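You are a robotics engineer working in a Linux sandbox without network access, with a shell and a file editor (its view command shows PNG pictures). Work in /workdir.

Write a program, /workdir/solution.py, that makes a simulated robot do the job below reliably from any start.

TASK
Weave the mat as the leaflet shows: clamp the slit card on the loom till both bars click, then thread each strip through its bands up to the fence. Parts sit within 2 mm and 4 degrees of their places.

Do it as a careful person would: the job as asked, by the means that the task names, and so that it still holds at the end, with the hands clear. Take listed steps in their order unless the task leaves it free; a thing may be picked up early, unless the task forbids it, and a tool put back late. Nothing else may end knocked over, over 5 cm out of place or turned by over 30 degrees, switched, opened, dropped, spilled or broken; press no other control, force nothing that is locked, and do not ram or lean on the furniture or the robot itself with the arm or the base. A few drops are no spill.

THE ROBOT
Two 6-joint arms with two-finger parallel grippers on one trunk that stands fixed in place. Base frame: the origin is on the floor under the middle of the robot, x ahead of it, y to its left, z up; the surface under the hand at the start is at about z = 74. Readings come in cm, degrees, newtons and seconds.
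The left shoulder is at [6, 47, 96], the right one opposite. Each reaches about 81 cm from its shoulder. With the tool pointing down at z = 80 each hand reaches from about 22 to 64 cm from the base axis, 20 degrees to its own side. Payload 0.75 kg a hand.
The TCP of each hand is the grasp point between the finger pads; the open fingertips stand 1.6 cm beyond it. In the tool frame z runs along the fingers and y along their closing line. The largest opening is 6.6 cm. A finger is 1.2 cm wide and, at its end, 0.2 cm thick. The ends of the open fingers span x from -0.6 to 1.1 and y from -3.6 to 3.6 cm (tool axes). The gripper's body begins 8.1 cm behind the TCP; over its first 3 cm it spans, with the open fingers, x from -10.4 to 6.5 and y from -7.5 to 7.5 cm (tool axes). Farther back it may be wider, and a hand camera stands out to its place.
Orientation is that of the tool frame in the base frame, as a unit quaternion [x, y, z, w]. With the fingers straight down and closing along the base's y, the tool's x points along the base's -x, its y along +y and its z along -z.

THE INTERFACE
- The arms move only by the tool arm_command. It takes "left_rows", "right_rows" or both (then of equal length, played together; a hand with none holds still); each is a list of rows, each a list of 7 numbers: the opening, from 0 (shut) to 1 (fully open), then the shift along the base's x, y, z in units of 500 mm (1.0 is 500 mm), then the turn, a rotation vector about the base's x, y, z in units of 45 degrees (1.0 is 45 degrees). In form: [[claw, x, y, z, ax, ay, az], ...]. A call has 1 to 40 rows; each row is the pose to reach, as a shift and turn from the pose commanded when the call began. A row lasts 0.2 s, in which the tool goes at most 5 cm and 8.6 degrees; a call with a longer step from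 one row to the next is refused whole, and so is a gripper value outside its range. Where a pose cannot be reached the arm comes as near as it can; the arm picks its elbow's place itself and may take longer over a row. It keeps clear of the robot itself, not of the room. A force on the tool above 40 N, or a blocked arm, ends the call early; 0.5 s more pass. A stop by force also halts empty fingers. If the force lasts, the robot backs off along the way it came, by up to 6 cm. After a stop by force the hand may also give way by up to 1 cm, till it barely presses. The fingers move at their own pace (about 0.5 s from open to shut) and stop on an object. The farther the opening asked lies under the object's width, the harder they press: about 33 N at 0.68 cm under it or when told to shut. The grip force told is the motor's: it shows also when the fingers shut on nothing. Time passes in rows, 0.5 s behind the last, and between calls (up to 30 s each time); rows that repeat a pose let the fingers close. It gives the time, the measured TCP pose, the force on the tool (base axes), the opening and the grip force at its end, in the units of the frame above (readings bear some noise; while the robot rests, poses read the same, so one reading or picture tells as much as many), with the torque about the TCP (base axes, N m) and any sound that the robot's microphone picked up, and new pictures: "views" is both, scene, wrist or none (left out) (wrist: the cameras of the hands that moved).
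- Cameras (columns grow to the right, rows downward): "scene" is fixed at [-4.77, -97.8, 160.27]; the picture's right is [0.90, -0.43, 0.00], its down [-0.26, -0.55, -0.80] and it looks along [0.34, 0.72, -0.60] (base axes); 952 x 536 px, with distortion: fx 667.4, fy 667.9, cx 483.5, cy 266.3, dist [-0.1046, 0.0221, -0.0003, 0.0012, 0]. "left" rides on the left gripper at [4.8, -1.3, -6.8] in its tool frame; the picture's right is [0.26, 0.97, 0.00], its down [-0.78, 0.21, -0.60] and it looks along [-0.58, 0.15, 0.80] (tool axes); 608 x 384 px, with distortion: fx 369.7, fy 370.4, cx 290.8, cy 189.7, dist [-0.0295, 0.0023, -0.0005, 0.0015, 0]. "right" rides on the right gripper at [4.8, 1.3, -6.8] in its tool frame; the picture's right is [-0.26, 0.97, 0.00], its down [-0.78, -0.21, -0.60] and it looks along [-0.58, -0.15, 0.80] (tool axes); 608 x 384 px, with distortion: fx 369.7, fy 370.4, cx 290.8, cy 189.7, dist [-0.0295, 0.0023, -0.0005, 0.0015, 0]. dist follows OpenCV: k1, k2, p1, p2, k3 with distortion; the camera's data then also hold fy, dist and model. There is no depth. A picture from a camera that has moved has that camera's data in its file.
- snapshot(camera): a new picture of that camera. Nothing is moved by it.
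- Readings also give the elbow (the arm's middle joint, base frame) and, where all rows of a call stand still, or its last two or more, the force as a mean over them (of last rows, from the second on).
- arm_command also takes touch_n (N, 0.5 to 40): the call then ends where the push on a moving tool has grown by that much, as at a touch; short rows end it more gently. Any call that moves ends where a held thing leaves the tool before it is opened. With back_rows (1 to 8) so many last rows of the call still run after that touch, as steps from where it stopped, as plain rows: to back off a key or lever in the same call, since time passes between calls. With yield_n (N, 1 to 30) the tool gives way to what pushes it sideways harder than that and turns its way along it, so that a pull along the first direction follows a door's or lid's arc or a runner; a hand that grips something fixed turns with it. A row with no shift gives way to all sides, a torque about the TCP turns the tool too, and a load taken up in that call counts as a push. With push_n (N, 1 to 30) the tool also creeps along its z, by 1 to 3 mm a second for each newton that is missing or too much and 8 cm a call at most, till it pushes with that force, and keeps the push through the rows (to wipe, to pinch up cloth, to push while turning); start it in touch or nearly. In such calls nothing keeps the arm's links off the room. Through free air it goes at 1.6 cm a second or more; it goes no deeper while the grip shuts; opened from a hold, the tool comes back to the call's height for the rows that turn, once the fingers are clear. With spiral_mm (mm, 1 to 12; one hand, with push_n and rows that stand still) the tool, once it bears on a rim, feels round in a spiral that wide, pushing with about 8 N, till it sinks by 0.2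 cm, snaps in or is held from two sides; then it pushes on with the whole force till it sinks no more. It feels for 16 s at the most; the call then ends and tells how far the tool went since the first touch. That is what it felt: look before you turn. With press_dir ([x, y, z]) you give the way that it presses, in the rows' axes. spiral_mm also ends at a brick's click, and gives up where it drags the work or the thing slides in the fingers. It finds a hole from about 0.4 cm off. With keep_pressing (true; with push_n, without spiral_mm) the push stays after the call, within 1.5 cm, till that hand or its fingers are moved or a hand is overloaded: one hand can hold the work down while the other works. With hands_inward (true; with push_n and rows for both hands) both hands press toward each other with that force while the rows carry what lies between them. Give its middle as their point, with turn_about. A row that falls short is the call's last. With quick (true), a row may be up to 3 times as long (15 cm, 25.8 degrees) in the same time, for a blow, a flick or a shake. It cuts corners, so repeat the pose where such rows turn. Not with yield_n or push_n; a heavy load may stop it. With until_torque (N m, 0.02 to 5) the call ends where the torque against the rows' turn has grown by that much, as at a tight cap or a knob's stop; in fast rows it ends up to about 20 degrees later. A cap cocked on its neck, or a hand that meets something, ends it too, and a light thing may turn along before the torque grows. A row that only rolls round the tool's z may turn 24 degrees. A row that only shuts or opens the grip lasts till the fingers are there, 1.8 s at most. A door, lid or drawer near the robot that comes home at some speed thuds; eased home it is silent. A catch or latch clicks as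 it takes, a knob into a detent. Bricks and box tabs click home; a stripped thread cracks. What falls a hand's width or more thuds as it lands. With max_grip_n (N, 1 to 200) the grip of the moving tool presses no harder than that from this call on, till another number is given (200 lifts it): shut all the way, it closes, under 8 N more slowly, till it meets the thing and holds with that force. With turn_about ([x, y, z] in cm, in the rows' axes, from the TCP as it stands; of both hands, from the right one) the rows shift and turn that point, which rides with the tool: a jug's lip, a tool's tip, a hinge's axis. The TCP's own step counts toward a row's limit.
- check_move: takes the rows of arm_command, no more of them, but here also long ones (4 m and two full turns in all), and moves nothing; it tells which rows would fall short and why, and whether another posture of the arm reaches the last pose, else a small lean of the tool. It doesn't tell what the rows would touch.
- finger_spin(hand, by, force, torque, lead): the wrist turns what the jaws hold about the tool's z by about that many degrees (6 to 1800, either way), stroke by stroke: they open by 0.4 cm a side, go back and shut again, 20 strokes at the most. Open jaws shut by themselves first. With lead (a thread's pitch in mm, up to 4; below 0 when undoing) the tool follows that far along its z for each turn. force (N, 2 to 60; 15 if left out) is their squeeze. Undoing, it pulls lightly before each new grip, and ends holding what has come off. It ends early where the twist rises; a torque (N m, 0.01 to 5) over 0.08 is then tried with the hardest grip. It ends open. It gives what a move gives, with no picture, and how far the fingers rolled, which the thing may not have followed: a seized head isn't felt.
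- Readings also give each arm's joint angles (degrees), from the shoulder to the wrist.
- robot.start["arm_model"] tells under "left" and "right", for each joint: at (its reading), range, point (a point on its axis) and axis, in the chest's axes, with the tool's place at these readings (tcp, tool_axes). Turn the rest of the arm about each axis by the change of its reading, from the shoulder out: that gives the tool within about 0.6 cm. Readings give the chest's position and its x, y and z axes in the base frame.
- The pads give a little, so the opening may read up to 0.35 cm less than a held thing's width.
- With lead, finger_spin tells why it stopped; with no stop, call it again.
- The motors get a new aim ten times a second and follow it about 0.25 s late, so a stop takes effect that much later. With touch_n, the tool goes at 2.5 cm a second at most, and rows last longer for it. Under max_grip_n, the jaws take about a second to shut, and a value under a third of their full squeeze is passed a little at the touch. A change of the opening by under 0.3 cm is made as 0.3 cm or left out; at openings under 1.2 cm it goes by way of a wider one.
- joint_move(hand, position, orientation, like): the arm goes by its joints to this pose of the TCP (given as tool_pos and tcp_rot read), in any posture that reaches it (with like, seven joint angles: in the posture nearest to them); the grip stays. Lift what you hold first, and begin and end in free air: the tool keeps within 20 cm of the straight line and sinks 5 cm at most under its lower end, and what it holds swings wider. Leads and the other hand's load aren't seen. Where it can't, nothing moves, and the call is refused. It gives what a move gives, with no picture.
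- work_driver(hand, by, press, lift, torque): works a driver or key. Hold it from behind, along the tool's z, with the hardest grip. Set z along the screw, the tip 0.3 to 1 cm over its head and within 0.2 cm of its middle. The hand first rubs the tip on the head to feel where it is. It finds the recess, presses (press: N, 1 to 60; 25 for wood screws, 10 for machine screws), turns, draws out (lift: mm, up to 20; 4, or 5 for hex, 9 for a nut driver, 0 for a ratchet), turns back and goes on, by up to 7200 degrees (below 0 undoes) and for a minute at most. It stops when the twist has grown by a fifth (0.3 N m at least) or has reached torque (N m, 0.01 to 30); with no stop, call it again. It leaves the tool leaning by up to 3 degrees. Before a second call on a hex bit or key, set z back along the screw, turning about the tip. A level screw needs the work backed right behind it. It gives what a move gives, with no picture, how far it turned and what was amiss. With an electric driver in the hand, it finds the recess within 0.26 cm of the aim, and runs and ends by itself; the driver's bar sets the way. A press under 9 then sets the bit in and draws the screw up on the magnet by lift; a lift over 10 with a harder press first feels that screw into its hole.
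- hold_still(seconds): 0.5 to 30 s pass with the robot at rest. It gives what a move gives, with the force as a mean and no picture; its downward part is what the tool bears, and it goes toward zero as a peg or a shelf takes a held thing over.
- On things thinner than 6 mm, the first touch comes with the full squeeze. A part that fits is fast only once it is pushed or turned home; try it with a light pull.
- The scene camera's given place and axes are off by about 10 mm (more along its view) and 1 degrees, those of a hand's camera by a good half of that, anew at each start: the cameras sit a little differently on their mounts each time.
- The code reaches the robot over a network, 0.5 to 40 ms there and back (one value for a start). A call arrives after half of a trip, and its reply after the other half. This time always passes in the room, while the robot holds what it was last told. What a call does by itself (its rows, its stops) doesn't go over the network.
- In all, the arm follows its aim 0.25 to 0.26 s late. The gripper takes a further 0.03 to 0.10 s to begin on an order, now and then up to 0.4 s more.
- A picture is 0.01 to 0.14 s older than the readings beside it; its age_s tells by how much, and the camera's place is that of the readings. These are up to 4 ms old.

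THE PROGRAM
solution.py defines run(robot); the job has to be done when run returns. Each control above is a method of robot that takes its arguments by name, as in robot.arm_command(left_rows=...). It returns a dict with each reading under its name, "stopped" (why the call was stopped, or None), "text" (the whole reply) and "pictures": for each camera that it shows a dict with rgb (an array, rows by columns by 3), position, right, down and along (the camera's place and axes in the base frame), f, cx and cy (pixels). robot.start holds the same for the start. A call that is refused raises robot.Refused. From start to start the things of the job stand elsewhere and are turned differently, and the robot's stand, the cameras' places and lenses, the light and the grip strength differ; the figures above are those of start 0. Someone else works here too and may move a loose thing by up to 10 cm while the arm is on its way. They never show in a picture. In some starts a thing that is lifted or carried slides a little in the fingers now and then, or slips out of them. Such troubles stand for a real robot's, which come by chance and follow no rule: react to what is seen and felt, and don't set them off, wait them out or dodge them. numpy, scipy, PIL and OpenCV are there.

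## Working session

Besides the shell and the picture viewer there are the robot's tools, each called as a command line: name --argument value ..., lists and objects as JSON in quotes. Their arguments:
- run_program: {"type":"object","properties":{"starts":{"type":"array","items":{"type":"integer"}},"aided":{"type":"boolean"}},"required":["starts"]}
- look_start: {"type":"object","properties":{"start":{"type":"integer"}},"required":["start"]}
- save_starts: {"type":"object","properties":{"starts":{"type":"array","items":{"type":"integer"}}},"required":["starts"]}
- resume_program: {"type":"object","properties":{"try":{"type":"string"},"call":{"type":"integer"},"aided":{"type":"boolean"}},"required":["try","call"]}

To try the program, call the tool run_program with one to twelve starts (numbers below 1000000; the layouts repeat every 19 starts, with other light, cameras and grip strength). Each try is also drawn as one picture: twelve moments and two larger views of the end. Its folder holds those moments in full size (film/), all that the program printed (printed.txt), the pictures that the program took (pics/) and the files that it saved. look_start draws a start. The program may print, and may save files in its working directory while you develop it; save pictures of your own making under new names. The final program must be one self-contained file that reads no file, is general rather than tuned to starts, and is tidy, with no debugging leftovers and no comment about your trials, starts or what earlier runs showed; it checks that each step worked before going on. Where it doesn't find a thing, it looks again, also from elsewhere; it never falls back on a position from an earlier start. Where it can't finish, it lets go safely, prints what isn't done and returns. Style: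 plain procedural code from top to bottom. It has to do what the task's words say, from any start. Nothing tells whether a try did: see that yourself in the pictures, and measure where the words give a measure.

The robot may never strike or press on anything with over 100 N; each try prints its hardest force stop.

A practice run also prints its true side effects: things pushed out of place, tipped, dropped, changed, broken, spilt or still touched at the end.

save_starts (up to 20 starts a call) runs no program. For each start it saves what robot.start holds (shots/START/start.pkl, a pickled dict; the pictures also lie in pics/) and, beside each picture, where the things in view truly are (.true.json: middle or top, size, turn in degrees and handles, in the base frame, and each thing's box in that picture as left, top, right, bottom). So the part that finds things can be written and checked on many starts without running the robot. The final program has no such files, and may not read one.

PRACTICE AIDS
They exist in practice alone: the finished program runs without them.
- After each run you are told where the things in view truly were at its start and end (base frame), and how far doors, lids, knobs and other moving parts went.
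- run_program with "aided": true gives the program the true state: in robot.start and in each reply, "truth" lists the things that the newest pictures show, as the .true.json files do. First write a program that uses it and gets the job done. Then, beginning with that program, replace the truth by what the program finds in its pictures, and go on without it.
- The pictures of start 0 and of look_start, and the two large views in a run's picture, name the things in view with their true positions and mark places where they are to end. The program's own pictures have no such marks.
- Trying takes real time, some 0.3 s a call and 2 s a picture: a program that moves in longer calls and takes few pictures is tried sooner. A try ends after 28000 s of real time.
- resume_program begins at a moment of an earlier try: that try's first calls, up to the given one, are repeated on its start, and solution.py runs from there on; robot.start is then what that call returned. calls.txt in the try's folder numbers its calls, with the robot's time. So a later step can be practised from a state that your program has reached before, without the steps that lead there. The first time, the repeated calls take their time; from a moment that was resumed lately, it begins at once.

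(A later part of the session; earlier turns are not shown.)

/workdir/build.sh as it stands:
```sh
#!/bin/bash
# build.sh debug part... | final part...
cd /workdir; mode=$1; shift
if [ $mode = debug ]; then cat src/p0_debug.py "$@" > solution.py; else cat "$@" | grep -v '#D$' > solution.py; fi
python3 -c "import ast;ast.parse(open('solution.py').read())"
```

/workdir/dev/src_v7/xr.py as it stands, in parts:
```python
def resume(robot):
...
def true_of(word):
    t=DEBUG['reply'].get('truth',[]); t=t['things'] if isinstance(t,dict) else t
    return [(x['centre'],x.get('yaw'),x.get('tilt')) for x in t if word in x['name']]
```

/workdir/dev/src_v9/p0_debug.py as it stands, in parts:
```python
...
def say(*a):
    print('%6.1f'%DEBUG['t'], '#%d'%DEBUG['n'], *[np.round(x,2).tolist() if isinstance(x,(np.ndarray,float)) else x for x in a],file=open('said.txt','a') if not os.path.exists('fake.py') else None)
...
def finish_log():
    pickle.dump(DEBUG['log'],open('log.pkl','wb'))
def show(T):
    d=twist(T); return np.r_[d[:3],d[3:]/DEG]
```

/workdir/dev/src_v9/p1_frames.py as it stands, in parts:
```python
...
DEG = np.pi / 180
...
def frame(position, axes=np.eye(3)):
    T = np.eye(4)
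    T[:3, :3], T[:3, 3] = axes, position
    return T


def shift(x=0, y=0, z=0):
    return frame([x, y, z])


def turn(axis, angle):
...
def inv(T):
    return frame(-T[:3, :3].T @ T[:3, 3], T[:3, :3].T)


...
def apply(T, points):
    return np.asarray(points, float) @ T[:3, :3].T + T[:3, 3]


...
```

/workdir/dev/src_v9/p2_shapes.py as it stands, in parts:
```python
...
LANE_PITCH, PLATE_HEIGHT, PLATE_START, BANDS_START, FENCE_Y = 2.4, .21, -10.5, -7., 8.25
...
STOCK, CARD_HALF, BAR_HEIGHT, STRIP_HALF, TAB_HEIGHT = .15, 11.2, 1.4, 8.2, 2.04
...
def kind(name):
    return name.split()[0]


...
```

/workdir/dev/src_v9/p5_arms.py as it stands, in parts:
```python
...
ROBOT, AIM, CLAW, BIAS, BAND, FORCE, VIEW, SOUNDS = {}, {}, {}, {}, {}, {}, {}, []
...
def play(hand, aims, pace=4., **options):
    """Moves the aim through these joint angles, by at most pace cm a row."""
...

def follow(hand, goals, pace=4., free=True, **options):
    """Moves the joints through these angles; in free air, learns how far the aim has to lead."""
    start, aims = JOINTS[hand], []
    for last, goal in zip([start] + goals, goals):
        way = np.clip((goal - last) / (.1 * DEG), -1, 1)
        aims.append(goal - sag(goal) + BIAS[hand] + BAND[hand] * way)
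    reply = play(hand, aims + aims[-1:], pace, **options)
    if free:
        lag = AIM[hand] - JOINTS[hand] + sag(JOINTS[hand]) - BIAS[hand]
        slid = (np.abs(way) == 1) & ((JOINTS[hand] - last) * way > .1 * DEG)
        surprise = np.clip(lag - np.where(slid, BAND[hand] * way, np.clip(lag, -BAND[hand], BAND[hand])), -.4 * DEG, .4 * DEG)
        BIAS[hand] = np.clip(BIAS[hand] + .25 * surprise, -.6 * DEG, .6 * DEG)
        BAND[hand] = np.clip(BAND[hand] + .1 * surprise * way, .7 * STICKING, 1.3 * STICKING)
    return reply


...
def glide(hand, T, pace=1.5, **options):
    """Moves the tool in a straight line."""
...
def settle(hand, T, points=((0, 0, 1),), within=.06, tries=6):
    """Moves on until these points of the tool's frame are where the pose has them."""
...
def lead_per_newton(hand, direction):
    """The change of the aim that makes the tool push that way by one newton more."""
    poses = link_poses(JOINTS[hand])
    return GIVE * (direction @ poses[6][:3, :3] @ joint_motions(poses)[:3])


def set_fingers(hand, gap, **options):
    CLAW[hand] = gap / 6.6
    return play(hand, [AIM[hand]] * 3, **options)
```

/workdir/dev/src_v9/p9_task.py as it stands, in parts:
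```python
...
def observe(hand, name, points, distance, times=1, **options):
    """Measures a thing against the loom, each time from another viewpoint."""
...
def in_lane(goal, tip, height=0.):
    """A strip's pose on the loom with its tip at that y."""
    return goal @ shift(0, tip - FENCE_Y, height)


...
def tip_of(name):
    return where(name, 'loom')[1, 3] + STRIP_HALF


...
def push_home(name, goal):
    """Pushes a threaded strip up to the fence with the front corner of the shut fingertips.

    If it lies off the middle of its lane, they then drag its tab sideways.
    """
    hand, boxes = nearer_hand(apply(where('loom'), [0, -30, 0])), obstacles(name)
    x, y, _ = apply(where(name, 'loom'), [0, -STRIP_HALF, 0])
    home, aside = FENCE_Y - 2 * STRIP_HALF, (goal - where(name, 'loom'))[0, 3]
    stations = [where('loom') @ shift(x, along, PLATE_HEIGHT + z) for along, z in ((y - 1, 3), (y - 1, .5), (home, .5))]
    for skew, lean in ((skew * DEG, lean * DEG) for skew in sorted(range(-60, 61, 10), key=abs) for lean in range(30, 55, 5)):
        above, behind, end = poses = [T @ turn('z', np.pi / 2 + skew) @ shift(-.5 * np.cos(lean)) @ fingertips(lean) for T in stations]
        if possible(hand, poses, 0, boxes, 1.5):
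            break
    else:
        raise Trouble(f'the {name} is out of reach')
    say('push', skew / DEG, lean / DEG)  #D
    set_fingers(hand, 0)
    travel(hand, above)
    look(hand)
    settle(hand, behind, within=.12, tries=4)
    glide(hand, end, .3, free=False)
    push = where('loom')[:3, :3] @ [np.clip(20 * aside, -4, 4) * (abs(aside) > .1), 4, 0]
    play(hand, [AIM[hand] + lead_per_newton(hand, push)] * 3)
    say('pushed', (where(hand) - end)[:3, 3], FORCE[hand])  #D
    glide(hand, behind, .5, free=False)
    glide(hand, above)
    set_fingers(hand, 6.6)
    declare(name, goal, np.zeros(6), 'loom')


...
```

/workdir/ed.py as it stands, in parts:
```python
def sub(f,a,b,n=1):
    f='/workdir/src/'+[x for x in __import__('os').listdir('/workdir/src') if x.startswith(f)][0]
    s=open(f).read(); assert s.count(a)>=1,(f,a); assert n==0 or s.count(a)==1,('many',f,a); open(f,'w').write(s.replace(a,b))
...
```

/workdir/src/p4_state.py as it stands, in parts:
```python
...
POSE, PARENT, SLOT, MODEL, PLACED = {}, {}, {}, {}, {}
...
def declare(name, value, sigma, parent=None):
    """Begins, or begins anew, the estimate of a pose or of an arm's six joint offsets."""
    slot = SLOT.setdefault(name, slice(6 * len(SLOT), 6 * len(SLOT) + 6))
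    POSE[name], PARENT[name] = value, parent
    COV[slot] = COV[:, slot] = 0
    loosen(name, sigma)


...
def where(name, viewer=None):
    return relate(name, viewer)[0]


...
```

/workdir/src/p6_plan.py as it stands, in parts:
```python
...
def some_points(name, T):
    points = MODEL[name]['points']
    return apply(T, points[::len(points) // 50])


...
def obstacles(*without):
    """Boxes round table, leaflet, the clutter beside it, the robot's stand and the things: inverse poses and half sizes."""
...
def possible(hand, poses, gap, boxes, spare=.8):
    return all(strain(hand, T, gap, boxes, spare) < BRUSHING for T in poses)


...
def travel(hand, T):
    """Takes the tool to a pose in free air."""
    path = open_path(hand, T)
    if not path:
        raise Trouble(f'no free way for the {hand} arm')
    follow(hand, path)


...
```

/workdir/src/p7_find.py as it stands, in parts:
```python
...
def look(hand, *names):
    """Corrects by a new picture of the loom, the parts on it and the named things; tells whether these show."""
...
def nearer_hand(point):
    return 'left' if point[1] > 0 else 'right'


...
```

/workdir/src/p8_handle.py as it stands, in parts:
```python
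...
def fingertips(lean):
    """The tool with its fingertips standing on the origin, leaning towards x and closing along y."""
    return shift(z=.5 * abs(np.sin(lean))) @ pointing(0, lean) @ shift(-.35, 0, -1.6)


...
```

```bash
cd /workdir && export OPENBLAS_NUM_THREADS=1 && python3 - <<'E'
from ed import *
sub('p5','''def follow(hand, goals, pace=4., free=True, **options):''','''def follow(hand, goals, pace=4., free=True, lead=0, **options):''')
sub('p5','''BIAS[hand] + BAND[hand] * way)
    reply''','''BIAS[hand] + BAND[hand] * way + lead)
    reply''')
sub('p9','''    push = where('loom')[:3, :3] @ [np.clip(20 * aside, -4, 4) * (abs(aside) > .1), 4, 0]
    play(hand, [AIM[hand] + lead_per_newton(hand, push)] * 3)
    say('pushed', (where(hand) - end)[:3, 3], FORCE[hand])  #D
    glide(hand, behind, .5, free=False)
''','''    across, forward = where('loom')[:3, :2].T
    play(hand, [AIM[hand] + 4 * lead_per_newton(hand, forward)] * 3)
    say('pushed', (where(hand) - end)[:3, 3], FORCE[hand])  #D
    if abs(aside) > .08:
        glide(hand, frame(2 * aside * across) @ where(hand), free=False, lead=4 * lead_per_newton(hand, forward))
        say('dragged', aside, (where(hand) - end)[:3, 3], FORCE[hand])  #D
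    glide(hand, frame(-forward) @ where(hand), .5, free=False)
''')
E
grep -n "options" src/p5_arms.py src/p6_plan.py src/p8_handle.py src/p9_task.py | cut -c1-170
python3 mkres.py 017_start40 159
cat > src/x10.py <<'E'
def run(robot):
    resume(robot)
    try:
        def measure(name, goal):
            tip = tip_of(name)
            declare(name, in_lane(goal, tip), [.15, .3, .04, .004, .01, .015], 'loom')
            observe(nearer_hand(apply(where('loom'), [0, 30, 0])), name, some_points(name, where(name)), 15, times=2)
            say('RESULT', name, show(inv(PLACED[name]) @ where(name, 'loom')), true_of(kind(name) + ' card'))
        for name, dx in (('red 1', 0), ('red 1', 0), ('red 2', 0.05), ('blue 2', .05), ('yellow 2', -.12), ('yellow 2', .05), ('red 2', -.15), ('blue 1', .15), ('blue 1', 0)):
            goal = shift(dx) @ PLACED[name]
            measure(name, PLACED[name])
            say('RESULT want', dx)
            push_home(name, goal)
            measure(name, PLACED[name])
    finally: finish_log()
E
./build.sh debug src/p[1-9]*.py src/xr.py src/x10.py
```

```text
src/p5_arms.py:68:def play(hand, aims, pace=4., **options):
src/p5_arms.py:82:        order = {hand + '_rows': np.array(rows).tolist(), **(options if len(steps) == 1 else {})}
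src/p5_arms.py:93:def follow(hand, goals, pace=4., free=True, lead=0, **options):
src/p5_arms.py:99:    reply = play(hand, aims + aims[-1:], pace, **options)
src/p5_arms.py:125:def glide(hand, T, pace=1.5, **options):
src/p5_arms.py:131:    return follow(hand, goals, max(pace, 1.5), **options)
src/p5_arms.py:149:def set_fingers(hand, gap, **options):
src/p5_arms.py:151:    return play(hand, [AIM[hand]] * 3, **options)
src/p9_task.py:50:def observe(hand, name, points, distance, times=1, **options):
src/p9_task.py:54:        aim_camera(hand, points, distance, **options)
src/p9_task.py:146:        options = [(hand, frame(top) @ turn('z', heading_to(hand, top)) @ fingertips(lean * DEG))
src/p9_task.py:148:        hand, T = min(options, key=lambda option: strain(*option, 0, boxes))
call 824 left camera {'left camera': 'left', 'right camera': 'right'}
```

resume_program --try "017_start40" --call 824 --aided true

```text
start 40: the program ran to its end; ended at 1974 s after 187 calls; force stops 0; side effects: none; picture: runs/018_start40/film.png
truly, at the start (base frame, cm): slit card middle [55.5, 19.6, 75.9], turned -88.0 degrees; red card strip middle [56.4, -22.6, 75.9], turned -88.0 degrees; blue card strip middle [42.0, -22.6, 75.9], turned -90.0 degrees; yellow card strip middle [66.0, -22.6, 75.9], turned -92.0 degrees; red card strip middle [46.8, -22.6, 75.9], turned -88.0 degrees; blue card strip middle [61.2, -22.6, 75.9], turned -90.0 degrees; yellow card strip middle [34.7, -16.6, 75.0], turned 100.0 degrees; clamp bar middle [71.0, 19.6, 75.6], turned -93.0 degrees; clamp bar middle [71.0, -22.4, 75.6], turned -87.0 degrees; weaving loom middle [55.5, -1.9, 76.9], turned -90.0 degrees; weaving board middle [66.5, -1.4, 74.4], turned -90.0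 degrees
truly, at the end (base frame, cm): slit card middle [55.4, -1.3, 78.7], turned -90.0 degrees; red card strip middle [49.3, -1.3, 78.8], turned -90.0 degrees; blue card strip middle [59.0, -1.3, 78.8], turned -90.0 degrees; yellow card strip middle [61.5, -1.3, 78.8], turned -90.0 degrees; red card strip middle [56.6, -1.3, 78.8], turned -90.0 degrees; blue card strip middle [51.8, -1.3, 78.8], turned -90.0 degrees; yellow card strip middle [54.2, -1.3, 78.8], turned -90.0 degrees; clamp bar middle [64.1, -1.3, 78.6], turned -90.0 degrees; clamp bar middle [46.9, -1.3, 78.6], turned -90.0 degrees; weaving loom middle [55.5, -1.8, 76.9], turned -90.0 degrees; weaving board middle [66.5, -1.4, 74.4], turned -90.0 degrees; mat leaflet middle [84.9, -1.3, 88.2], turned -90.0 degrees; yellow painting t-shirt middle [68.2, -42.5, 79.2], its own corners (two of the hem, then the upper outer ends) [[79.2, -40.0, 79.5], [78.9, -47.5, 78.9], [71.0, -49.2, 79.1], [71.2, -36.2, 79.2]], the middle of its top edge [79.3, -42.3, 79.1], 28% lying open
```

```bash
cd /workdir && grep -E "RESULT|pushed|dragged|push " runs/018_start40/said.txt | cut -c1-220
```

```text
1592.4 #6 RESULT red 1 [-0.15, -0.02, -0.03, 0.07, 0.44, 0.19] [([49.3, -1.3, 78.8], -90.0, 0), ([56.6, -1.3, 78.8], -90.0, 0)]
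1592.4 #6 RESULT want 0
1592.4 #6 push 0.0 30.0
1615.2 #15 pushed [0.19, -0.16, -0.16] [-6.1, -7.5, 1.7]
1616.1 #16 dragged 0.15 [0.53, -0.12, -0.21] [-7.6, -5.9, 1.9]
1635.8 #24 RESULT red 1 [-0.07, -0.02, -0.04, 0.12, 0.31, 0.72] [([49.4, -1.3, 78.8], -89.0, 0), ([56.6, -1.3, 78.8], -90.0, 0)]
1648.3 #28 RESULT red 1 [-0.05, -0.03, -0.03, 0.07, 0.59, 0.66] [([49.4, -1.3, 78.8], -89.0, 0), ([56.6, -1.3, 78.8], -90.0, 0)]
1648.3 #28 RESULT want 0
1648.3 #28 push 0.0 30.0
1666.7 #37 pushed [-0.14, -0.16, -0.21] [-6.7, -5.5, 1.5]
1686.7 #45 RESULT red 1 [-0.18, -0.02, -0.04, 0.13, 0.21, -0.01] [([49.3, -1.3, 78.8], -90.0, 0), ([56.6, -1.3, 78.8], -90.0, 0)]
1697.2 #49 RESULT red 2 [-0.08, -0.04, -0.04, 0.18, -0.06, 0.27] [([49.3, -1.3, 78.8], -90.0, 0), ([56.6, -1.3, 78.8], -90.0, 0)]
1697.2 #49 RESULT want 0.05
1697.2 #49 push 0.0 35.0
1710.3 #58 pushed [-0.25, -0.09, -0.34] [-11.4, -8.2, 2.7]
1711.3 #59 dragged 0.13 [-0.15, -0.07, -0.42] [-12.1, -7.0, 2.4]
1731.7 #67 RESULT red 2 [-0.11, -0.03, -0.06, 0.23, -0.14, 0.04] [([49.3, -1.3, 78.8], -90.0, 0), ([56.6, -1.3, 78.8], -90.0, 0)]
1745.0 #71 RESULT blue 2 [-0.09, -0.03, -0.04, 0.12, -0.34, 0.2] [([59.0, -1.3, 78.8], -90.0, 0), ([51.9, -1.3, 78.8], -90.0, 0)]
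1745.0 #71 RESULT want 0.05
1745.0 #71 push -10.0 35.0
1757.5 #79 pushed [0.12, -0.12, -0.03] [-12.3, -8.3, 2.3]
1758.4 #80 dragged 0.14 [0.38, -0.09, 0.13] [-13.4, -6.6, 2.2]
1773.7 #87 RESULT blue 2 [-0.1, -0.0, -0.04, 0.03, -0.05, -0.01] [([59.0, -1.3, 78.8], -90.0, 0), ([51.9, -1.3, 78.8], -90.0, 0)]
1784.8 #91 RESULT yellow 2 [0.03, -0.03, -0.01, -0.0, -0.15, -0.0] [([61.5, -1.3, 78.8], -90.0, 0), ([54.2, -1.3, 78.8], -90.0, 0)]
1784.8 #91 RESULT want -0.12
1784.8 #91 push -20.0 40.0
1795.5 #100 pushed [0.05, -0.16, -0.05] [-6.0, -5.7, 1.7]
1796.4 #101 dragged -0.15 [-0.26, -0.16, 0.06] [11.1, 3.7, -3.9]
1810.4 #108 RESULT yellow 2 [-0.01, -0.02, -0.02, -0.03, -0.23, -0.11] [([61.5, -1.3, 78.8], -90.0, 0), ([54.2, -1.3, 78.8], -90.0, 0)]
1818.2 #112 RESULT yellow 2 [0.01, -0.03, -0.01, -0.02, 0.01, -0.17] [([61.5, -1.3, 78.8], -90.0, 0), ([54.2, -1.3, 78.8], -90.0, 0)]
1818.2 #112 RESULT want 0.05
1818.2 #112 push -20.0 40.0
1825.8 #118 pushed [0.06, -0.17, -0.05] [-9.8, -6.4, 1.5]
1838.7 #125 RESULT yellow 2 [0.03, -0.01, -0.06, 0.24, -0.15, 0.04] [([61.5, -1.3, 78.8], -90.0, 0), ([54.2, -1.3, 78.8], -90.0, 0)]
1854.1 #130 RESULT red 2 [-0.12, -0.01, -0.04, 0.13, -0.06, 0.06] [([49.3, -1.3, 78.8], -90.0, 0), ([56.6, -1.3, 78.8], -90.0, 0)]
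1854.1 #130 RESULT want -0.15
1854.1 #130 push 0.0 35.0
1867.9 #139 pushed [-0.05, -0.16, -0.25] [-9.8, -8.2, 1.1]
1886.2 #147 RESULT red 2 [-0.11, -0.01, -0.03, 0.02, 0.22, 0.0] [([49.3, -1.3, 78.8], -90.0, 0), ([56.6, -1.3, 78.8], -90.0, 0)]
1899.8 #151 RESULT blue 1 [-0.03, -0.01, -0.04, 0.07, 0.21, 0.24] [([59.0, -1.3, 78.8], -90.0, 0), ([51.9, -1.3, 78.8], -90.0, 0)]
1899.8 #151 RESULT want 0.15
1899.8 #151 push 0.0 30.0
1911.7 #159 pushed [0.03, -0.16, -0.18] [-5.6, -6.7, 1.2]
1912.6 #160 dragged 0.18 [0.35, -0.16, -0.19] [-9.7, -6.5, 1.5]
1931.5 #168 RESULT blue 1 [-0.04, 0.0, -0.04, 0.09, 0.09, 0.1] [([59.0, -1.3, 78.8], -90.0, 0), ([51.9, -1.3, 78.8], -90.0, 0)]
1944.8 #172 RESULT blue 1 [-0.04, -0.03, -0.03, -0.02, -0.1, 0.17] [([59.0, -1.3, 78.8], -90.0, 0), ([51.9, -1.3, 78.8], -90.0, 0)]
1944.8 #172 RESULT want 0
1944.8 #172 push 0.0 30.0
1954.7 #178 pushed [0.16, -0.16, -0.06] [-3.2, -6.8, 1.3]
1973.6 #186 RESULT blue 1 [-0.05, -0.03, -0.02, 0.05, -0.16, 0.03] [([59.0, -1.3, 78.8], -90.0, 0), ([51.8, -1.3, 78.8], -90.0, 0)]
```

```bash
cd /workdir && cat src/p6_plan.py && sed -n 1,110p src/p7_find.py
```

```text
# ---------------------------------------------------------------- keeping clear, choosing viewpoints

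HAND_SPHERES = ([(0, y, -7.7, 2.5) for y in (-5.8, -3, 0, 3, 5.8)] + [(-8, y, -11.3, 3) for y in (-1, 1)]
                + [(-4.5, 0, -12, 2.2), (0, 0, -11.5, 3.4), (0, 0, -16, 4)])
FINGER_SPHERES = np.linspace([(x, y, 1.6, .1) for x in (.84, -.15) for y in (0, .18)],
                             [(x, y, -4.4, .5) for x in (2, -2.3) for y in (.6, 2.8)], 11).reshape(-1, 4)
BODY, ARM_MARGIN, BRUSHING = 17, 3., 50


def pointing(heading, lean=0., spin=0.):
    """Tool axes: fingers down, leaning towards the heading; spin 0 has the camera look that way."""
    return turn('z', heading) @ turn('y', -lean) @ turn('z', spin) @ turn('y', np.pi)


def heading_to(hand, point):
    x, y, _ = point - SHOULDER[hand][:3, 3]
    return np.arctan2(y, x)


def some_points(name, T):
    points = MODEL[name]['points']
    return apply(T, points[::len(points) // 50])


def spheres(hand, q, gap=None):
    """Spheres round forearm and hand (the first BODY ones) and fingers: at that gap, or as they are with their load."""
    poses = [POSE[hand + ' base'] @ T for T in link_poses(q + POSE[hand + ' arm'])]
    finger = FINGER_SPHERES + [0, (GAP[hand] if gap is None else gap) / 2, 0, 0]
    load = [np.insert(some_points(name, POSE[name]), 3, .1, 1) for name in held_by(hand) if gap is None]
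    own = np.vstack([HAND_SPHERES, [*apply(POSE[hand + ' camera'], [0, 0, -.9]), 1.7], finger, finger * [1, -1, 1, 1], *load])
    centres = np.vstack([apply(poses[3], [(-x, 0, 0) for x in range(0, 31, 6)]), apply(poses[6], own[:, :3])])
    return centres, np.r_[[4] * 6, own[:, 3]]


def obstacles(*without):
    """Boxes round table, leaflet, the clutter beside it, the robot's stand and the things: inverse poses and half sizes."""
    board = where('board')
    boxes = [(shift(z=TABLE_Z), (0, -90, -30), (130, 90, 0)), (board, (-18, -30, -9), (40, 30, 0)),
             (board @ shift(19.5) @ turn('y', 36 * DEG), (0, -21.5, 0), (12, 21.5, 33.5)),
             (board, (2.5, -54, 0), (26, -33, 5.3)), (board, (2.5, -54, 0), (26, -35, 6.5)),
             (np.eye(4), (-20, -60, 0), (19.8, 60, 86.3)), *((SHOULDER[hand], (-10, -10, -20), (13, 10, -1.5)) for hand in HANDS)]
    boxes += [(where(name), *box) for name in MODEL if name not in without for box in MODEL[name].get('boxes', [])]
    return (np.array([inv(T @ frame(np.add(low, high) / 2)) for T, low, high in boxes]),
            np.array([np.subtract(high, low) / 2 for _, low, high in boxes]))


def room(body, boxes):
    """The least distance between spheres and boxes."""
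    (centres, radii), (backs, halves) = body, boxes
    out = np.abs(centres @ backs[:, :3, :3].transpose(0, 2, 1) + backs[:, None, :3, 3]) - halves[:, None]
    return np.min(np.linalg.norm(np.maximum(out, 0), axis=2) + np.minimum(out.max(2), 0) - radii)


def apart(body, other):
    """The least distance between two sets of spheres."""
    return np.min(np.linalg.norm(body[0][:, None] - other[0], axis=2) - body[1][:, None] - other[1])


def strain(hand, T, gap, boxes, spare=.8):
    """The cost of working at this pose: none well inside the reach, high where the hand may brush against
    something, infinite where it can't be."""
    reach = slack(hand, T)
    overlap = -room(spheres(hand, joints_at(hand, T), gap), boxes) if reach >= spare else np.inf
    return np.inf if overlap > .8 else .7 * max(0, 2.5 - reach) ** 2 + BRUSHING * (1 + overlap) * (overlap > 0)


def possible(hand, poses, gap, boxes, spare=.8):
    return all(strain(hand, T, gap, boxes, spare) < BRUSHING for T in poses)


def plan_path(hand, goal):
    """Joint angles along a way to the goal that is as straight and low as the things allow, or None."""
    start, boxes, other = JOINTS[hand], obstacles(*held_by(hand)), spheres(OTHER[hand], JOINTS[OTHER[hand]])
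    middle = POSE[held_by(hand)[0]][:3, 3] if held_by(hand) else np.zeros(3)
    ends = [apply(tool_at(hand, q), middle) for q in (start, goal)]
    count = int(max(np.linalg.norm(ends[1] - ends[0]) / 3, np.abs(goal - start).max() / (6 * DEG))) + 2
    margin = min(1, *(room(spheres(hand, q), boxes) - .1 for q in (start, goal)))
    spacing = min(ARM_MARGIN, apart(spheres(hand, start), other) - .1)
    inward = unit((SHOULDER[hand][:3, 3] - np.mean(ends, 0)) * [1, 1, 0])
    for lift, pull in ((0, 0), (2, 0), (4, 0), (4, 5), (8, 0), (8, 5), (8, 12), (14, 5), (14, 15)):
        path = []
        for s in np.linspace(0, 1, count + lift // 2 + pull // 2 + 1)[1:]:
            T = tool_at(hand, start + s * (goal - start))
            detour = ([0, 0, lift] + pull * inward) * min(1, 4 * s, 4 - 4 * s)
            q = joints_at(hand, frame(ends[0] + s * (ends[1] - ends[0]) + detour - apply(T, middle)) @ T)
            body, jump = spheres(hand, q), np.abs(q - ([start] + path)[-1]).max()
            if room(body, boxes) < margin or apart(body, other) < spacing or jump > 25 * DEG:
                break
            path.append(q)
        else:
            return path
    return None


def rest_pose(hand):
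    side = np.sign(SHOULDER[hand][1, 3])
    return shift(30, 38 * side, 98) @ pointing(-20 * DEG * side)


def open_path(hand, T):
    """A path to the pose, or None; if need be the other arm makes way, and this one goes by its rest."""
    for mover in (OTHER[hand], hand, None):
        path = plan_path(hand, joints_at(hand, T))
        if path:
            return path
        aside = mover and not held_by(mover) and plan_path(mover, joints_at(mover, rest_pose(mover)))
        if aside:
            say('make way', mover)  #D
            follow(mover, aside)
    return None


def travel(hand, T):
    """Takes the tool to a pose in free air."""
    path = open_path(hand, T)
    if not path:
        raise Trouble(f'no free way for the {hand} arm')
    follow(hand, path)


def share_in_sight(hand, T, points, blockers):
    """The share of the points that the hand's camera would show from this tool pose."""
    mount = POSE[hand + ' camera']
    back = inv(T @ mount)
    view, seen = dict(VIEW[hand], arm=(apply(back, blockers[0]), blockers[1])), apply(back, points)
    return np.mean(in_sight(view, seen) & (cast([(MODEL[hand], inv(mount))], seen)[0] > 1))


def aim_camera(hand, points, distance, facing=None, work=()):
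    """Moves the hand to where its camera shows the points, clear of the other tool at its work poses.

    Unless it is told which way to face, the camera changes sides, so that two views in a row give depth.
    """
    other, mount = OTHER[hand], POSE[hand + ' camera']
    work = list(work) + [where(other)] * len(held_by(other)) or [rest_pose(other)]
    bodies = [spheres(other, joints_at(other, T)) for T in work]
    blockers = spheres(other, joints_at(other, work[0]), GAP[other])
    facing = unit([*-.7 * unit(where(hand + ' camera')[:2, 2]), -1] if facing is None else facing)
    target, boxes, best, choices = np.mean(points, 0), obstacles(), -np.inf, []
    for _ in range(3000):
        side, lean, spin = DEG * RNG.uniform([-80, -10, -150], [80, 60, 150])
        T = pointing(heading_to(hand, target) + side, lean, spin)
        reach, sight = RNG.triangular(1, 1, 2.6), (T @ mount)[:3, :3] @ unit([0, RNG.uniform(-.3, 0), 1])
        T = frame(target - apply(T, mount[:3, 3]) - reach * distance * sight) @ T
        score = sight @ facing - .5 * reach
        if sight[2] < -.45 and score + 1.5 > best and slack(hand, T) > 1.3:
            q = joints_at(hand, T)
            body = spheres(hand, q)
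            if room(body, boxes) > 2.5 and all(apart(body, worker) > ARM_MARGIN + 1.5 for worker in bodies):
                score += 1.5 * share_in_sight(hand, T, points, blockers) - .05 * np.abs(q - JOINTS[hand]).max()
                best = max(best, score)
                choices.append((score, T))
    for _, T in sorted(choices, key=lambda choice: -choice[0]):
        path = plan_path(hand, joints_at(hand, T)) if held_by(other) else open_path(hand, T)
        if path:
            return follow(hand, path)
    raise Trouble(f'no viewpoint for the {hand} hand')


# ---------------------------------------------------------------- looking and finding

CELL, HALF_MAP, TURNS = .35, 90, 72
BOARD_Z = TABLE_Z + BOARD_THICKNESS


def take_view(hand, reply=None):
    picture = (reply or ROBOT['robot'].snapshot(camera=hand))['pictures'][hand]
    centres, radii = spheres(OTHER[hand], JOINTS[OTHER[hand]])
    arm = apply(inv(where(hand + ' camera')), centres[:BODY]), radii[:BODY]
    VIEW[hand] = dict(prepare(picture), camera=hand + ' camera', arm=arm)
    note_view(VIEW[hand], picture)  #D
    return VIEW[hand]


def top_view(view, name, height, grounds):
    """A map of a level plane: its points, the slopes of their tones, and where one of the grounds should show."""
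    camera, ticks = where(view['camera']), CELL * np.arange(-HALF_MAP, HALF_MAP)
    middle = camera[:3, 3] + camera[:3, 2] * (height - camera[2, 3]) / camera[2, 2]
    plane = middle + np.stack(np.meshgrid(ticks, ticks, 0, indexing='ij'), -1)[:, :, 0]
    seen = apply(inv(camera), plane)
    tones = cv2.GaussianBlur(tone(lookup(view['rgb'], project(view, seen))), (0, 0), .8)
    free = in_sight(view, seen.reshape(-1, 3)).reshape(seen.shape[:2]) & (np.linalg.norm(seen, axis=2) < 55)
    free[free] = np.isin(STUFF, grounds)[cast(scene_in(view, name), seen[free])[1]]
    return plane, np.gradient(2.5 * tones, axis=(0, 1)), cv2.erode(free.astype(np.float32), np.ones((3, 3)))


def proposals(view, name, height, grounds, radius=np.inf):
    """Likely poses of a thing at about that height, from matching its outline all over the map round the loom."""
    model = MODEL[name]
    rim = np.nonzero(model['face'] == 0)[0]
    rim, own = rim[::len(rim) // 55], model['material'][0]
    points, along = model['points'][rim], model['along'][rim]
    outward = np.round(np.arctan2(-along[:, 0], along[:, 1]) * TURNS / (2 * np.pi)).astype(int)
    plane, (slope_x, slope_y), free = top_view(view, name, height + points[0, 2], grounds)
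    steps = unit(TONES[own] - TONES[np.isin(MATERIALS, grounds + [MATERIALS[own] + ' side'])] + [1e-3, 0, 0])
    angles, maps, size = np.arange(TURNS) * 2 * np.pi / TURNS, [], len(free)
    for angle in angles:
        found = -np.cos(angle) * slope_x - np.sin(angle) * slope_y
        fits = np.maximum((found @ steps.T).max(2), 0) / (np.linalg.norm(found, axis=2) + .08)
        maps.append(np.pad(np.float32(free * (fits ** 2 - .2) / len(rim)), HALF_MAP))
    scores = np.zeros((TURNS // 2, size, size), np.float32)
    for k, score in enumerate(scores):
        cells = np.round(apply(turn('z', angles[k]), points) / CELL).astype(int) + HALF_MAP
        for (i, j, _), way in zip(cells, outward):
            score += maps[(k + way) % TURNS][i:i + size, j:j + size]
    best, poses = scores.max(0) * (np.linalg.norm(plane - where('loom')[:3, 3], axis=2) < radius), []
    while len(poses) < 6 and best.max() > (.05 if name in ('loom', 'card') else .15):
        i, j = np.unravel_index(best.argmax(), best.shape)
        DEBUG.setdefault('scores', []).append(best.max())  #D
        poses.append(frame([*plane[i, j, :2], height]) @ turn('z', angles[scores[:, i, j].argmax()]))
        best[np.all(np.abs(apply(inv(poses[-1]), plane)) < [1.5, 12, 5], 2)] = 0
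    return poses


def suppose(view, name, T, sigma):
    declare(name, inv(where(view['camera'])) @ T, sigma, view['camera'])
    attach(name, None)


def lay_level(name, height):
    """Takes in that the thing lies level at that height."""
    T, info = where(name), np.diag([0, 0, 1 / .04, 1 / .003, 1 / .003, 0]) ** 2
    level = frame([*T[:2, 3], height]) @ turn('z', np.arctan2(T[1, 0], T[0, 0]))
    correct(name, None, info, info @ twist(inv(T) @ level))


def hue(rgb):
    return np.arctan2((rgb[0] + rgb[1]) / 2 - rgb[2], rgb[0] - rgb[1])


def plausible(name, fit):
    """Whether a fit shows enough of the thing, in its colour, and is not just its twin."""
    if fit['share'] < (.68 if name == 'loom' else .75) or fit['length'] < 200 or fit['extent'] < .6:
        return False
    colour, middle = COLOURS[MATERIALS[MODEL[name]['material'][0]]], apply(where(name), fit['d'][:3])
    twins = [where(other)[:3, 3] for other in MODEL if other != name and kind(other) == kind(name)]
    return ((name == 'card' or abs(hue(fit['colour']) - hue(colour)) < 16 * DEG)
            and all(np.linalg.norm((middle - twin) * [1, 1, .5]) > 1.5 for twin in twins))


def search(view, name):
    """Looks for a thing all over the view. Its estimate begins anew where it is found; otherwise it counts as lost."""
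    guesses, MODEL[name] = [where(name)], shape_of(name)
    if name == 'loom':
        guesses += proposals(view, name, BOARD_Z + LOOM_HEIGHT, ['board', 'table'])
    else:
        guesses += proposals(view, name, BOARD_Z, ['board', 'table'])
        guesses += proposals(view, name, BOARD_Z + LOOM_HEIGHT + .5, ['board', 'wood', 'card'], 15)[:3]
        guesses += proposals(view, name, BOARD_Z + LOOM_HEIGHT / 2, ['board', 'wood', 'card'], 24)[:2]
    finds, roll = [], .3 if kind(name) == 'bar' else .12
    level, sloping, leaning = [.5, .7, .1, .01, .01, .04], [.6, .7, .5, .06, .06, .04], [.8, 1, 1, .17, roll, .06]
    for odds, sigma, tries in ((1.5, level, 1), (1.1, sloping, 2), (1, leaning, 4)):
        for T in [guess @ turn('z', angle) for guess in guesses for angle in (0, np.pi)]:
            suppose(view, name, T, sigma)
            fit = measure(view, name, tries)
            if plausible(name, fit):
                finds.append((odds * merit(fit), fit, T, sigma))
        if name == 'loom' or any(fit['share'] > .9 for _, fit, _, _ in finds):
            break
    if not finds:
        suppose(view, name, guesses[0], np.zeros(6))
        del MODEL[name]
        return False
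    _, fit, T, sigma = max(finds, key=lambda find: find[0])
    x, y, _ = apply(inv(where('board')) @ T, fit['d'][:3])
    may_hang_over = name != 'loom' and (x < -16 or abs(y) > 28)
    suppose(view, name, T, leaning if may_hang_over else sigma)
    accept(view, name, fit)
    heights = apply(where(name), MODEL[name]['a'] * [1, 1, 0])[:, 2]
```

```bash
cd /workdir && cat src/p4_state.py && sed -n 110,180p src/p7_find.py
```

```text
# ---------------------------------------------------------------- arm geometry
# Six joints: waist, shoulder, elbow, forearm roll, wrist pitch, wrist roll. Poses are from the shoulder.

SHOULDER = {'left': shift(6, 47, 96), 'right': shift(6, -47, 96)}
UPPER_ARM, FOREARM, HAND_LENGTH, WRIST_REACH = (5.955, 30.), 30., 19.975, 60.2
LINKS = [(np.eye(4), 'z'), (np.eye(4), 'y'), (shift(UPPER_ARM[0], 0, UPPER_ARM[1]), 'y'),
         (shift(FOREARM), 'x'), (np.eye(4), 'y'), (np.eye(4), 'x')]
FLANGE = turn('y', np.pi / 2) @ shift(z=HAND_LENGTH)
JOINT_LOW, JOINT_HIGH = DEG * np.array([[-170, -100, -80, -168, 10, -172], [170, 69, 86, 168, 123, 172]])


def link_poses(q):
    """The pose of each link, and last that of the tool."""
    poses = [np.eye(4)]
    for (link, axis), angle in zip(LINKS, q):
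        poses.append(poses[-1] @ link @ turn(axis, angle))
    return poses[1:] + [poses[-1] @ FLANGE]


def joint_motions(poses):
    """The motion of the tool, in its own frame, for a turn of each joint."""
    back = inv(poses[6])
    return np.array([adjoint(back @ T)[:, 3 + 'xyz'.index(axis)] for T, (_, axis) in zip(poses, LINKS)]).T


def joints_for(T):
    """Joint angles for a tool pose, and how much farther the arm would reach."""
    wrist = T[:3, 3] - HAND_LENGTH * T[:3, 2]
    upper, crank, distance = np.hypot(*UPPER_ARM), np.arctan2(*UPPER_ARM), min(np.linalg.norm(wrist), WRIST_REACH)
    rise, bend = np.arccos(np.clip([(upper ** 2 + distance ** 2 - FOREARM ** 2) / (2 * upper * distance),
                                    (upper ** 2 + FOREARM ** 2 - distance ** 2) / (2 * upper * FOREARM)], -1, 1))
    q = [np.arctan2(wrist[1], wrist[0]), np.arccos(unit(wrist)[2]) - rise - crank, np.pi / 2 - bend + crank]
    M = turn('y', -q[1] - q[2]) @ turn('z', -q[0]) @ T @ turn('y', -np.pi / 2)
    q += [np.arctan2(M[1, 0], -M[2, 0]), np.arccos(np.clip(M[0, 0], -1, 1)), np.arctan2(M[0, 1], M[0, 2])]
    return np.array(q), WRIST_REACH - np.linalg.norm(wrist)


# ---------------------------------------------------------------- what is known, and how well
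# One Kalman filter holds the errors of both arms, the mounts of the cameras and the poses of all things.

POSE, PARENT, SLOT, MODEL, PLACED = {}, {}, {}, {}, {}
COV = np.zeros((132, 132))
JOINTS, GAP = {}, {}
SHAPE_ERROR = np.diag([.015, .015, .025, .002, .002, .001]) ** 2


def declare(name, value, sigma, parent=None):
    """Begins, or begins anew, the estimate of a pose or of an arm's six joint offsets."""
    slot = SLOT.setdefault(name, slice(6 * len(SLOT), 6 * len(SLOT) + 6))
    POSE[name], PARENT[name] = value, parent
    COV[slot] = COV[:, slot] = 0
    loosen(name, sigma)


def loosen(name, sigma, about=np.eye(4)):
    """Allows for a motion of that size, in the given frame, which nobody has seen."""
    A = adjoint(about) * sigma
    COV[SLOT[name], SLOT[name]] += A @ A.T


def locate(name):
    """A pose in the base frame, and how it moves with the filter's state."""
    if name is None:
        return np.eye(4), np.zeros((6, len(COV)))
    T, J = locate(PARENT[name])
    local, own = POSE[name], np.eye(6)
    if name.endswith(' arm'):
        poses = link_poses(JOINTS[name.split()[0]] + POSE[name])
        local, own = poses[6], joint_motions(poses)
    J = adjoint(inv(local)) @ J
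    J[:, SLOT[name]] += own
    return T @ local, J


def relate(name, viewer):
    (T, J), (V, JV) = locate(name), locate(viewer)
    T = inv(V) @ T
    return T, J - adjoint(inv(T)) @ JV


def where(name, viewer=None):
    return relate(name, viewer)[0]


def attach(name, parent):
    """From now on the thing moves with that parent."""
    POSE[name], J = relate(name, parent)
    PARENT[name] = parent
    F = np.eye(len(COV))
    F[SLOT[name]] = J
    COV[:] = F @ COV @ F.T


def correct(name, viewer, info, pull):
    """Takes in evidence about the pose of one thing as seen from another."""
    before, expected, change = dict(POSE), where(name, viewer), np.zeros(len(COV))
    for _ in range(3):
        T, J = relate(name, viewer)
        gain = COV @ J.T @ np.linalg.inv(np.eye(6) + info @ J @ COV @ J.T)
        change = gain @ (pull + info @ (J @ change - twist(inv(expected) @ T)))
        for key, slot in SLOT.items():
            POSE[key] = before[key] + change[slot] if key.endswith(' arm') else before[key] @ step(change[slot])
    COV[:] -= gain @ info @ J @ COV
    COV[:] = (COV + COV.T) / 2


def scene_in(view, without):
    return [(MODEL[name], where(name, view['camera'])) for name in MODEL if name != without]


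def measure(view, name, tries):
    """The best fit of a thing's shape near its expected pose."""
    T, J = relate(name, view['camera'])
    case, fits = (view, MODEL[name], T, 2 * J @ COV @ J.T + 30 * SHAPE_ERROR, scene_in(view, name)), []
    while len(fits) <= tries and not any(fit['share'] > .9 or fit['due'] == 0 for fit in fits):
        fits.append(fit_pose(*case, narrow_down(*case) if fits else np.zeros(6)))
        fits[-1]['drawn'] = DEBUG.pop('fit', None)  #D
    return max(fits, key=merit)


def merit(fit):
    return fit['share'] ** 3 * fit['length']


def accept(view, name, fit):
    """Takes in a fit. If it is far from what was expected, the thing has moved, not the camera.

    The roll of a strip in the other hand is left alone: with its tab hidden, only its blurred width would tell.
    """
    J, error = relate(name, view['camera'])[1], SHAPE_ERROR.copy()
    error[4, 4] += kind(name) in LANES and PARENT[name] == OTHER[PARENT[view['camera']]]
    surprise = fit['d'] @ np.linalg.solve(J @ COV @ J.T + 4 * error, fit['d'])
    note_fit(view, name, dict(fit, surprise=surprise), True)  #D
    if surprise > 40:
        say('surprise', name, surprise, fit['d'][:3], fit['d'][3:] / DEG, fit['share'])  #D
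        loosen('loom' if name == 'card' and name in PLACED else name, fit['d'])
    soften = np.linalg.inv(np.eye(6) + fit['info'] @ error)
    correct(name, view['camera'], soften @ fit['info'], soften @ fit['pull'])


def track(view, name, tries=2, share=.62):
    """Corrects the estimates by a thing's edges in the view; tells whether the thing was seen."""
    fit = measure(view, name, tries)
    seen = fit['share'] > share and fit['length'] > 80
    if seen:
        accept(view, name, fit)
    else: note_fit(view, name, fit, seen)  #D
    return seen


    heights = apply(where(name), MODEL[name]['a'] * [1, 1, 0])[:, 2]
    if name == 'loom':
        lay_level(name, BOARD_Z + LOOM_HEIGHT)
    elif not may_hang_over and np.abs(heights - BOARD_Z).max() < .2:
        lay_level(name, BOARD_Z)
    say('found', name, show(where(name)), fit['share'], fit['length'])  #D
    return True


def allow_slip(name, size):
    """Allows for a slip of about that size: between the pads if the thing is held, else on its ground."""
    if PARENT[name] in HANDS:
        loosen(name, size * np.array([1, .05, 1, .02, .3, .02]), inv(POSE[name]))
    else:
        loosen(name, size * np.array([1, 1, .2, .02, .02, .1]))


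def look(hand, *names):
    """Corrects by a new picture of the loom, the parts on it and the named things; tells whether these show."""
    view, seen = take_view(hand), set()
    for name in [name for name in dict.fromkeys(['loom', *PLACED, *names]) if name in MODEL]:
        shows = track(view, name)
        if name in names and not shows:
            allow_slip(name, .5)
            shows = track(view, name, tries=4, share=.72)
        if shows:
            seen |= {name, 'loom'} if name == 'card' and name in PLACED else {name}
    say('look', hand, names, 'MISSED %s' % (set(names) - seen) if set(names) - seen else '')  #D
    return seen >= set(names)


def nearer_hand(point):
    return 'left' if point[1] > 0 else 'right'


def face(name, hand=None):
    """Turns a camera to the whole thing, and tells whose."""
    hand = hand or nearer_hand(where(name)[:3, 3])
    aim_camera(hand, some_points(name, where(name)), 25 if name in ('loom', 'card') else 19)
    return hand


def spots():
    return apply(where('board'), [(x, y, 0) for y in (-21, 21, 0, -34, 34) for x in (-3, 12, -18)])


def sweep(spot, names):
    """Looks round a spot on the table for those of the things that are lost."""
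    hand = nearer_hand(spot)
    aim_camera(hand, spot + [(x, y, 0) for x in range(-10, 11, 4) for y in range(-10, 11, 4)], 27, facing=[0, 0, -1])
    look(hand)
    for name in names:
        if name not in MODEL:
            search(VIEW[hand], name)


def find(name):
    """Makes sure of where a thing lies; if it is not at its last place, looks ever farther off."""
    last = [*where(name)[:2, 3], BOARD_Z]
    for spot in sorted(np.vstack([spots(), last]), key=lambda spot: np.linalg.norm(spot - last)):
        if name not in MODEL:
            sweep(spot, [name])
        for _ in range(4):
            before = where(name)[:3, 3]
            if name in MODEL and search(take_view(face(name)), name) and np.linalg.norm(where(name)[:3, 3] - before) < 1:
                return
        MODEL.pop(name, None)
    raise Trouble(f'the {name} is not to be found')
```

```bash
cd /workdir && export OPENBLAS_NUM_THREADS=1 && cat > src/x11.py <<'E'
def run(robot):
    resume(robot)
    try:
        def gauge(name, word):
            goal = PLACED[name]
            declare(name, in_lane(goal, tip_of(name)), [.2, .2, .02, .002, .01, .02], 'loom')
            ok = look('left', name)
            say('RESULT', word, ok, (apply(inv(goal) @ where(name, 'loom'), [(0, 8.2, 0), (0, -8.2, 0)]) - [(0, 8.2, 0), (0, -8.2, 0)])[:, :2].ravel(),
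                'finger', apply(inv(goal) @ where('right', 'loom'), [.35, 0, 1.6]), 'card', where('card', 'loom')[:2, 3])
        for name, dx, force in (('red 2', .3, 4), ('blue 1', .3, 8), ('blue 2', .3, 7), ('red 1', .3, 2), ('yellow 2', -.3, 7)):
            goal = PLACED[name]
            hand, boxes = 'right', obstacles(name)
            x, y, _ = apply(where(name, 'loom'), [0, -STRIP_HALF, 0])
            home = FENCE_Y - 2 * STRIP_HALF
            stations = [where('loom') @ shift(x - dx, along, PLATE_HEIGHT + z) for along, z in ((y - 1, 3), (y - 1, .5), (home, .5))]
            for skew, lean in ((skew * DEG, lean * DEG) for skew in sorted(range(-60, 61, 10), key=abs) for lean in range(30, 55, 5)):
                above, behind, end = poses = [T @ turn('z', np.pi / 2 + skew) @ shift(-.5 * np.cos(lean)) @ fingertips(lean) for T in stations]
                if possible(hand, poses, 0, boxes, 1.5):
                    break
            observe('left', name, some_points(name, where(name)), 15, work=[end, above], facing=[0, -.3, -1])
            say('RESULT ====', name, dx, force)
            gauge(name, 'before')
            set_fingers(hand, 0)
            travel(hand, above)
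            look(hand)
            settle(hand, behind, within=.12, tries=4)
            glide(hand, end, .3, free=False)
            across, forward = where('loom')[:3, :2].T
            play(hand, [AIM[hand] + force * lead_per_newton(hand, forward)] * 3)
            gauge(name, 'pushed')
            for _ in range(2):
                glide(hand, frame(dx * across) @ where(hand), free=False, lead=force * lead_per_newton(hand, forward))
                gauge(name, 'dragged')
            glide(hand, frame(-forward) @ where(hand), .5, free=False)
            gauge(name, 'left')
            glide(hand, above)
            set_fingers(hand, 6.6)
    finally: finish_log()
E
./build.sh debug src/p[1-9]*.py src/xr.py src/x11.py
```

```text
(no output)
```

resume_program --try "017_start40" --call 824 --aided true

```text
start 40: the program ran to its end; ended at 1699 s after 100 calls; force stops 0; side effects: none; picture: runs/019_start40/film.png
truly, at the start (base frame, cm): slit card middle [55.5, 19.6, 75.9], turned -88.0 degrees; red card strip middle [56.4, -22.6, 75.9], turned -88.0 degrees; blue card strip middle [42.0, -22.6, 75.9], turned -90.0 degrees; yellow card strip middle [66.0, -22.6, 75.9], turned -92.0 degrees; red card strip middle [46.8, -22.6, 75.9], turned -88.0 degrees; blue card strip middle [61.2, -22.6, 75.9], turned -90.0 degrees; yellow card strip middle [34.7, -16.6, 75.0], turned 100.0 degrees; clamp bar middle [71.0, 19.6, 75.6], turned -93.0 degrees; clamp bar middle [71.0, -22.4, 75.6], turned -87.0 degrees; weaving loom middle [55.5, -1.9, 76.9], turned -90.0 degrees; weaving board middle [66.5, -1.4, 74.4], turned -90.0 degrees
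truly, at the end (base frame, cm): slit card middle [55.5, -1.3, 78.7], turned -90.0 degrees; red card strip middle [49.4, -1.3, 78.8], turned -90.0 degrees; blue card strip middle [59.1, -1.3, 78.8], turned -89.0 degrees; yellow card strip middle [61.5, -1.3, 78.8], turned -90.0 degrees; red card strip middle [56.7, -1.3, 78.8], turned -89.0 degrees; blue card strip middle [51.9, -1.3, 78.8], turned -90.0 degrees; yellow card strip middle [54.2, -1.3, 78.8], turned -90.0 degrees; clamp bar middle [64.1, -1.3, 78.6], turned -90.0 degrees; clamp bar middle [46.9, -1.3, 78.6], turned -90.0 degrees; weaving loom middle [55.5, -1.8, 76.9], turned -90.0 degrees; weaving board middle [66.5, -1.3, 74.4], turned -90.0 degrees; mat leaflet middle [84.9, -1.3, 88.2], turned -90.0 degrees; yellow painting t-shirt middle [68.2, -42.5, 79.2], its own corners (two of the hem, then the upper outer ends) [[79.2, -40.0, 79.5], [78.9, -47.5, 78.9], [71.0, -49.2, 79.1], [71.2, -36.2, 79.2]], the middle of its top edge [79.3, -42.3, 79.1], 28% lying open; folded yellow t-shirt middle [70.0, -43.0, 75.0], turned -91.0 degrees; folded yellow t-shirt middle [69.0, -43.4, 77.1], turned -89.0 degrees
```

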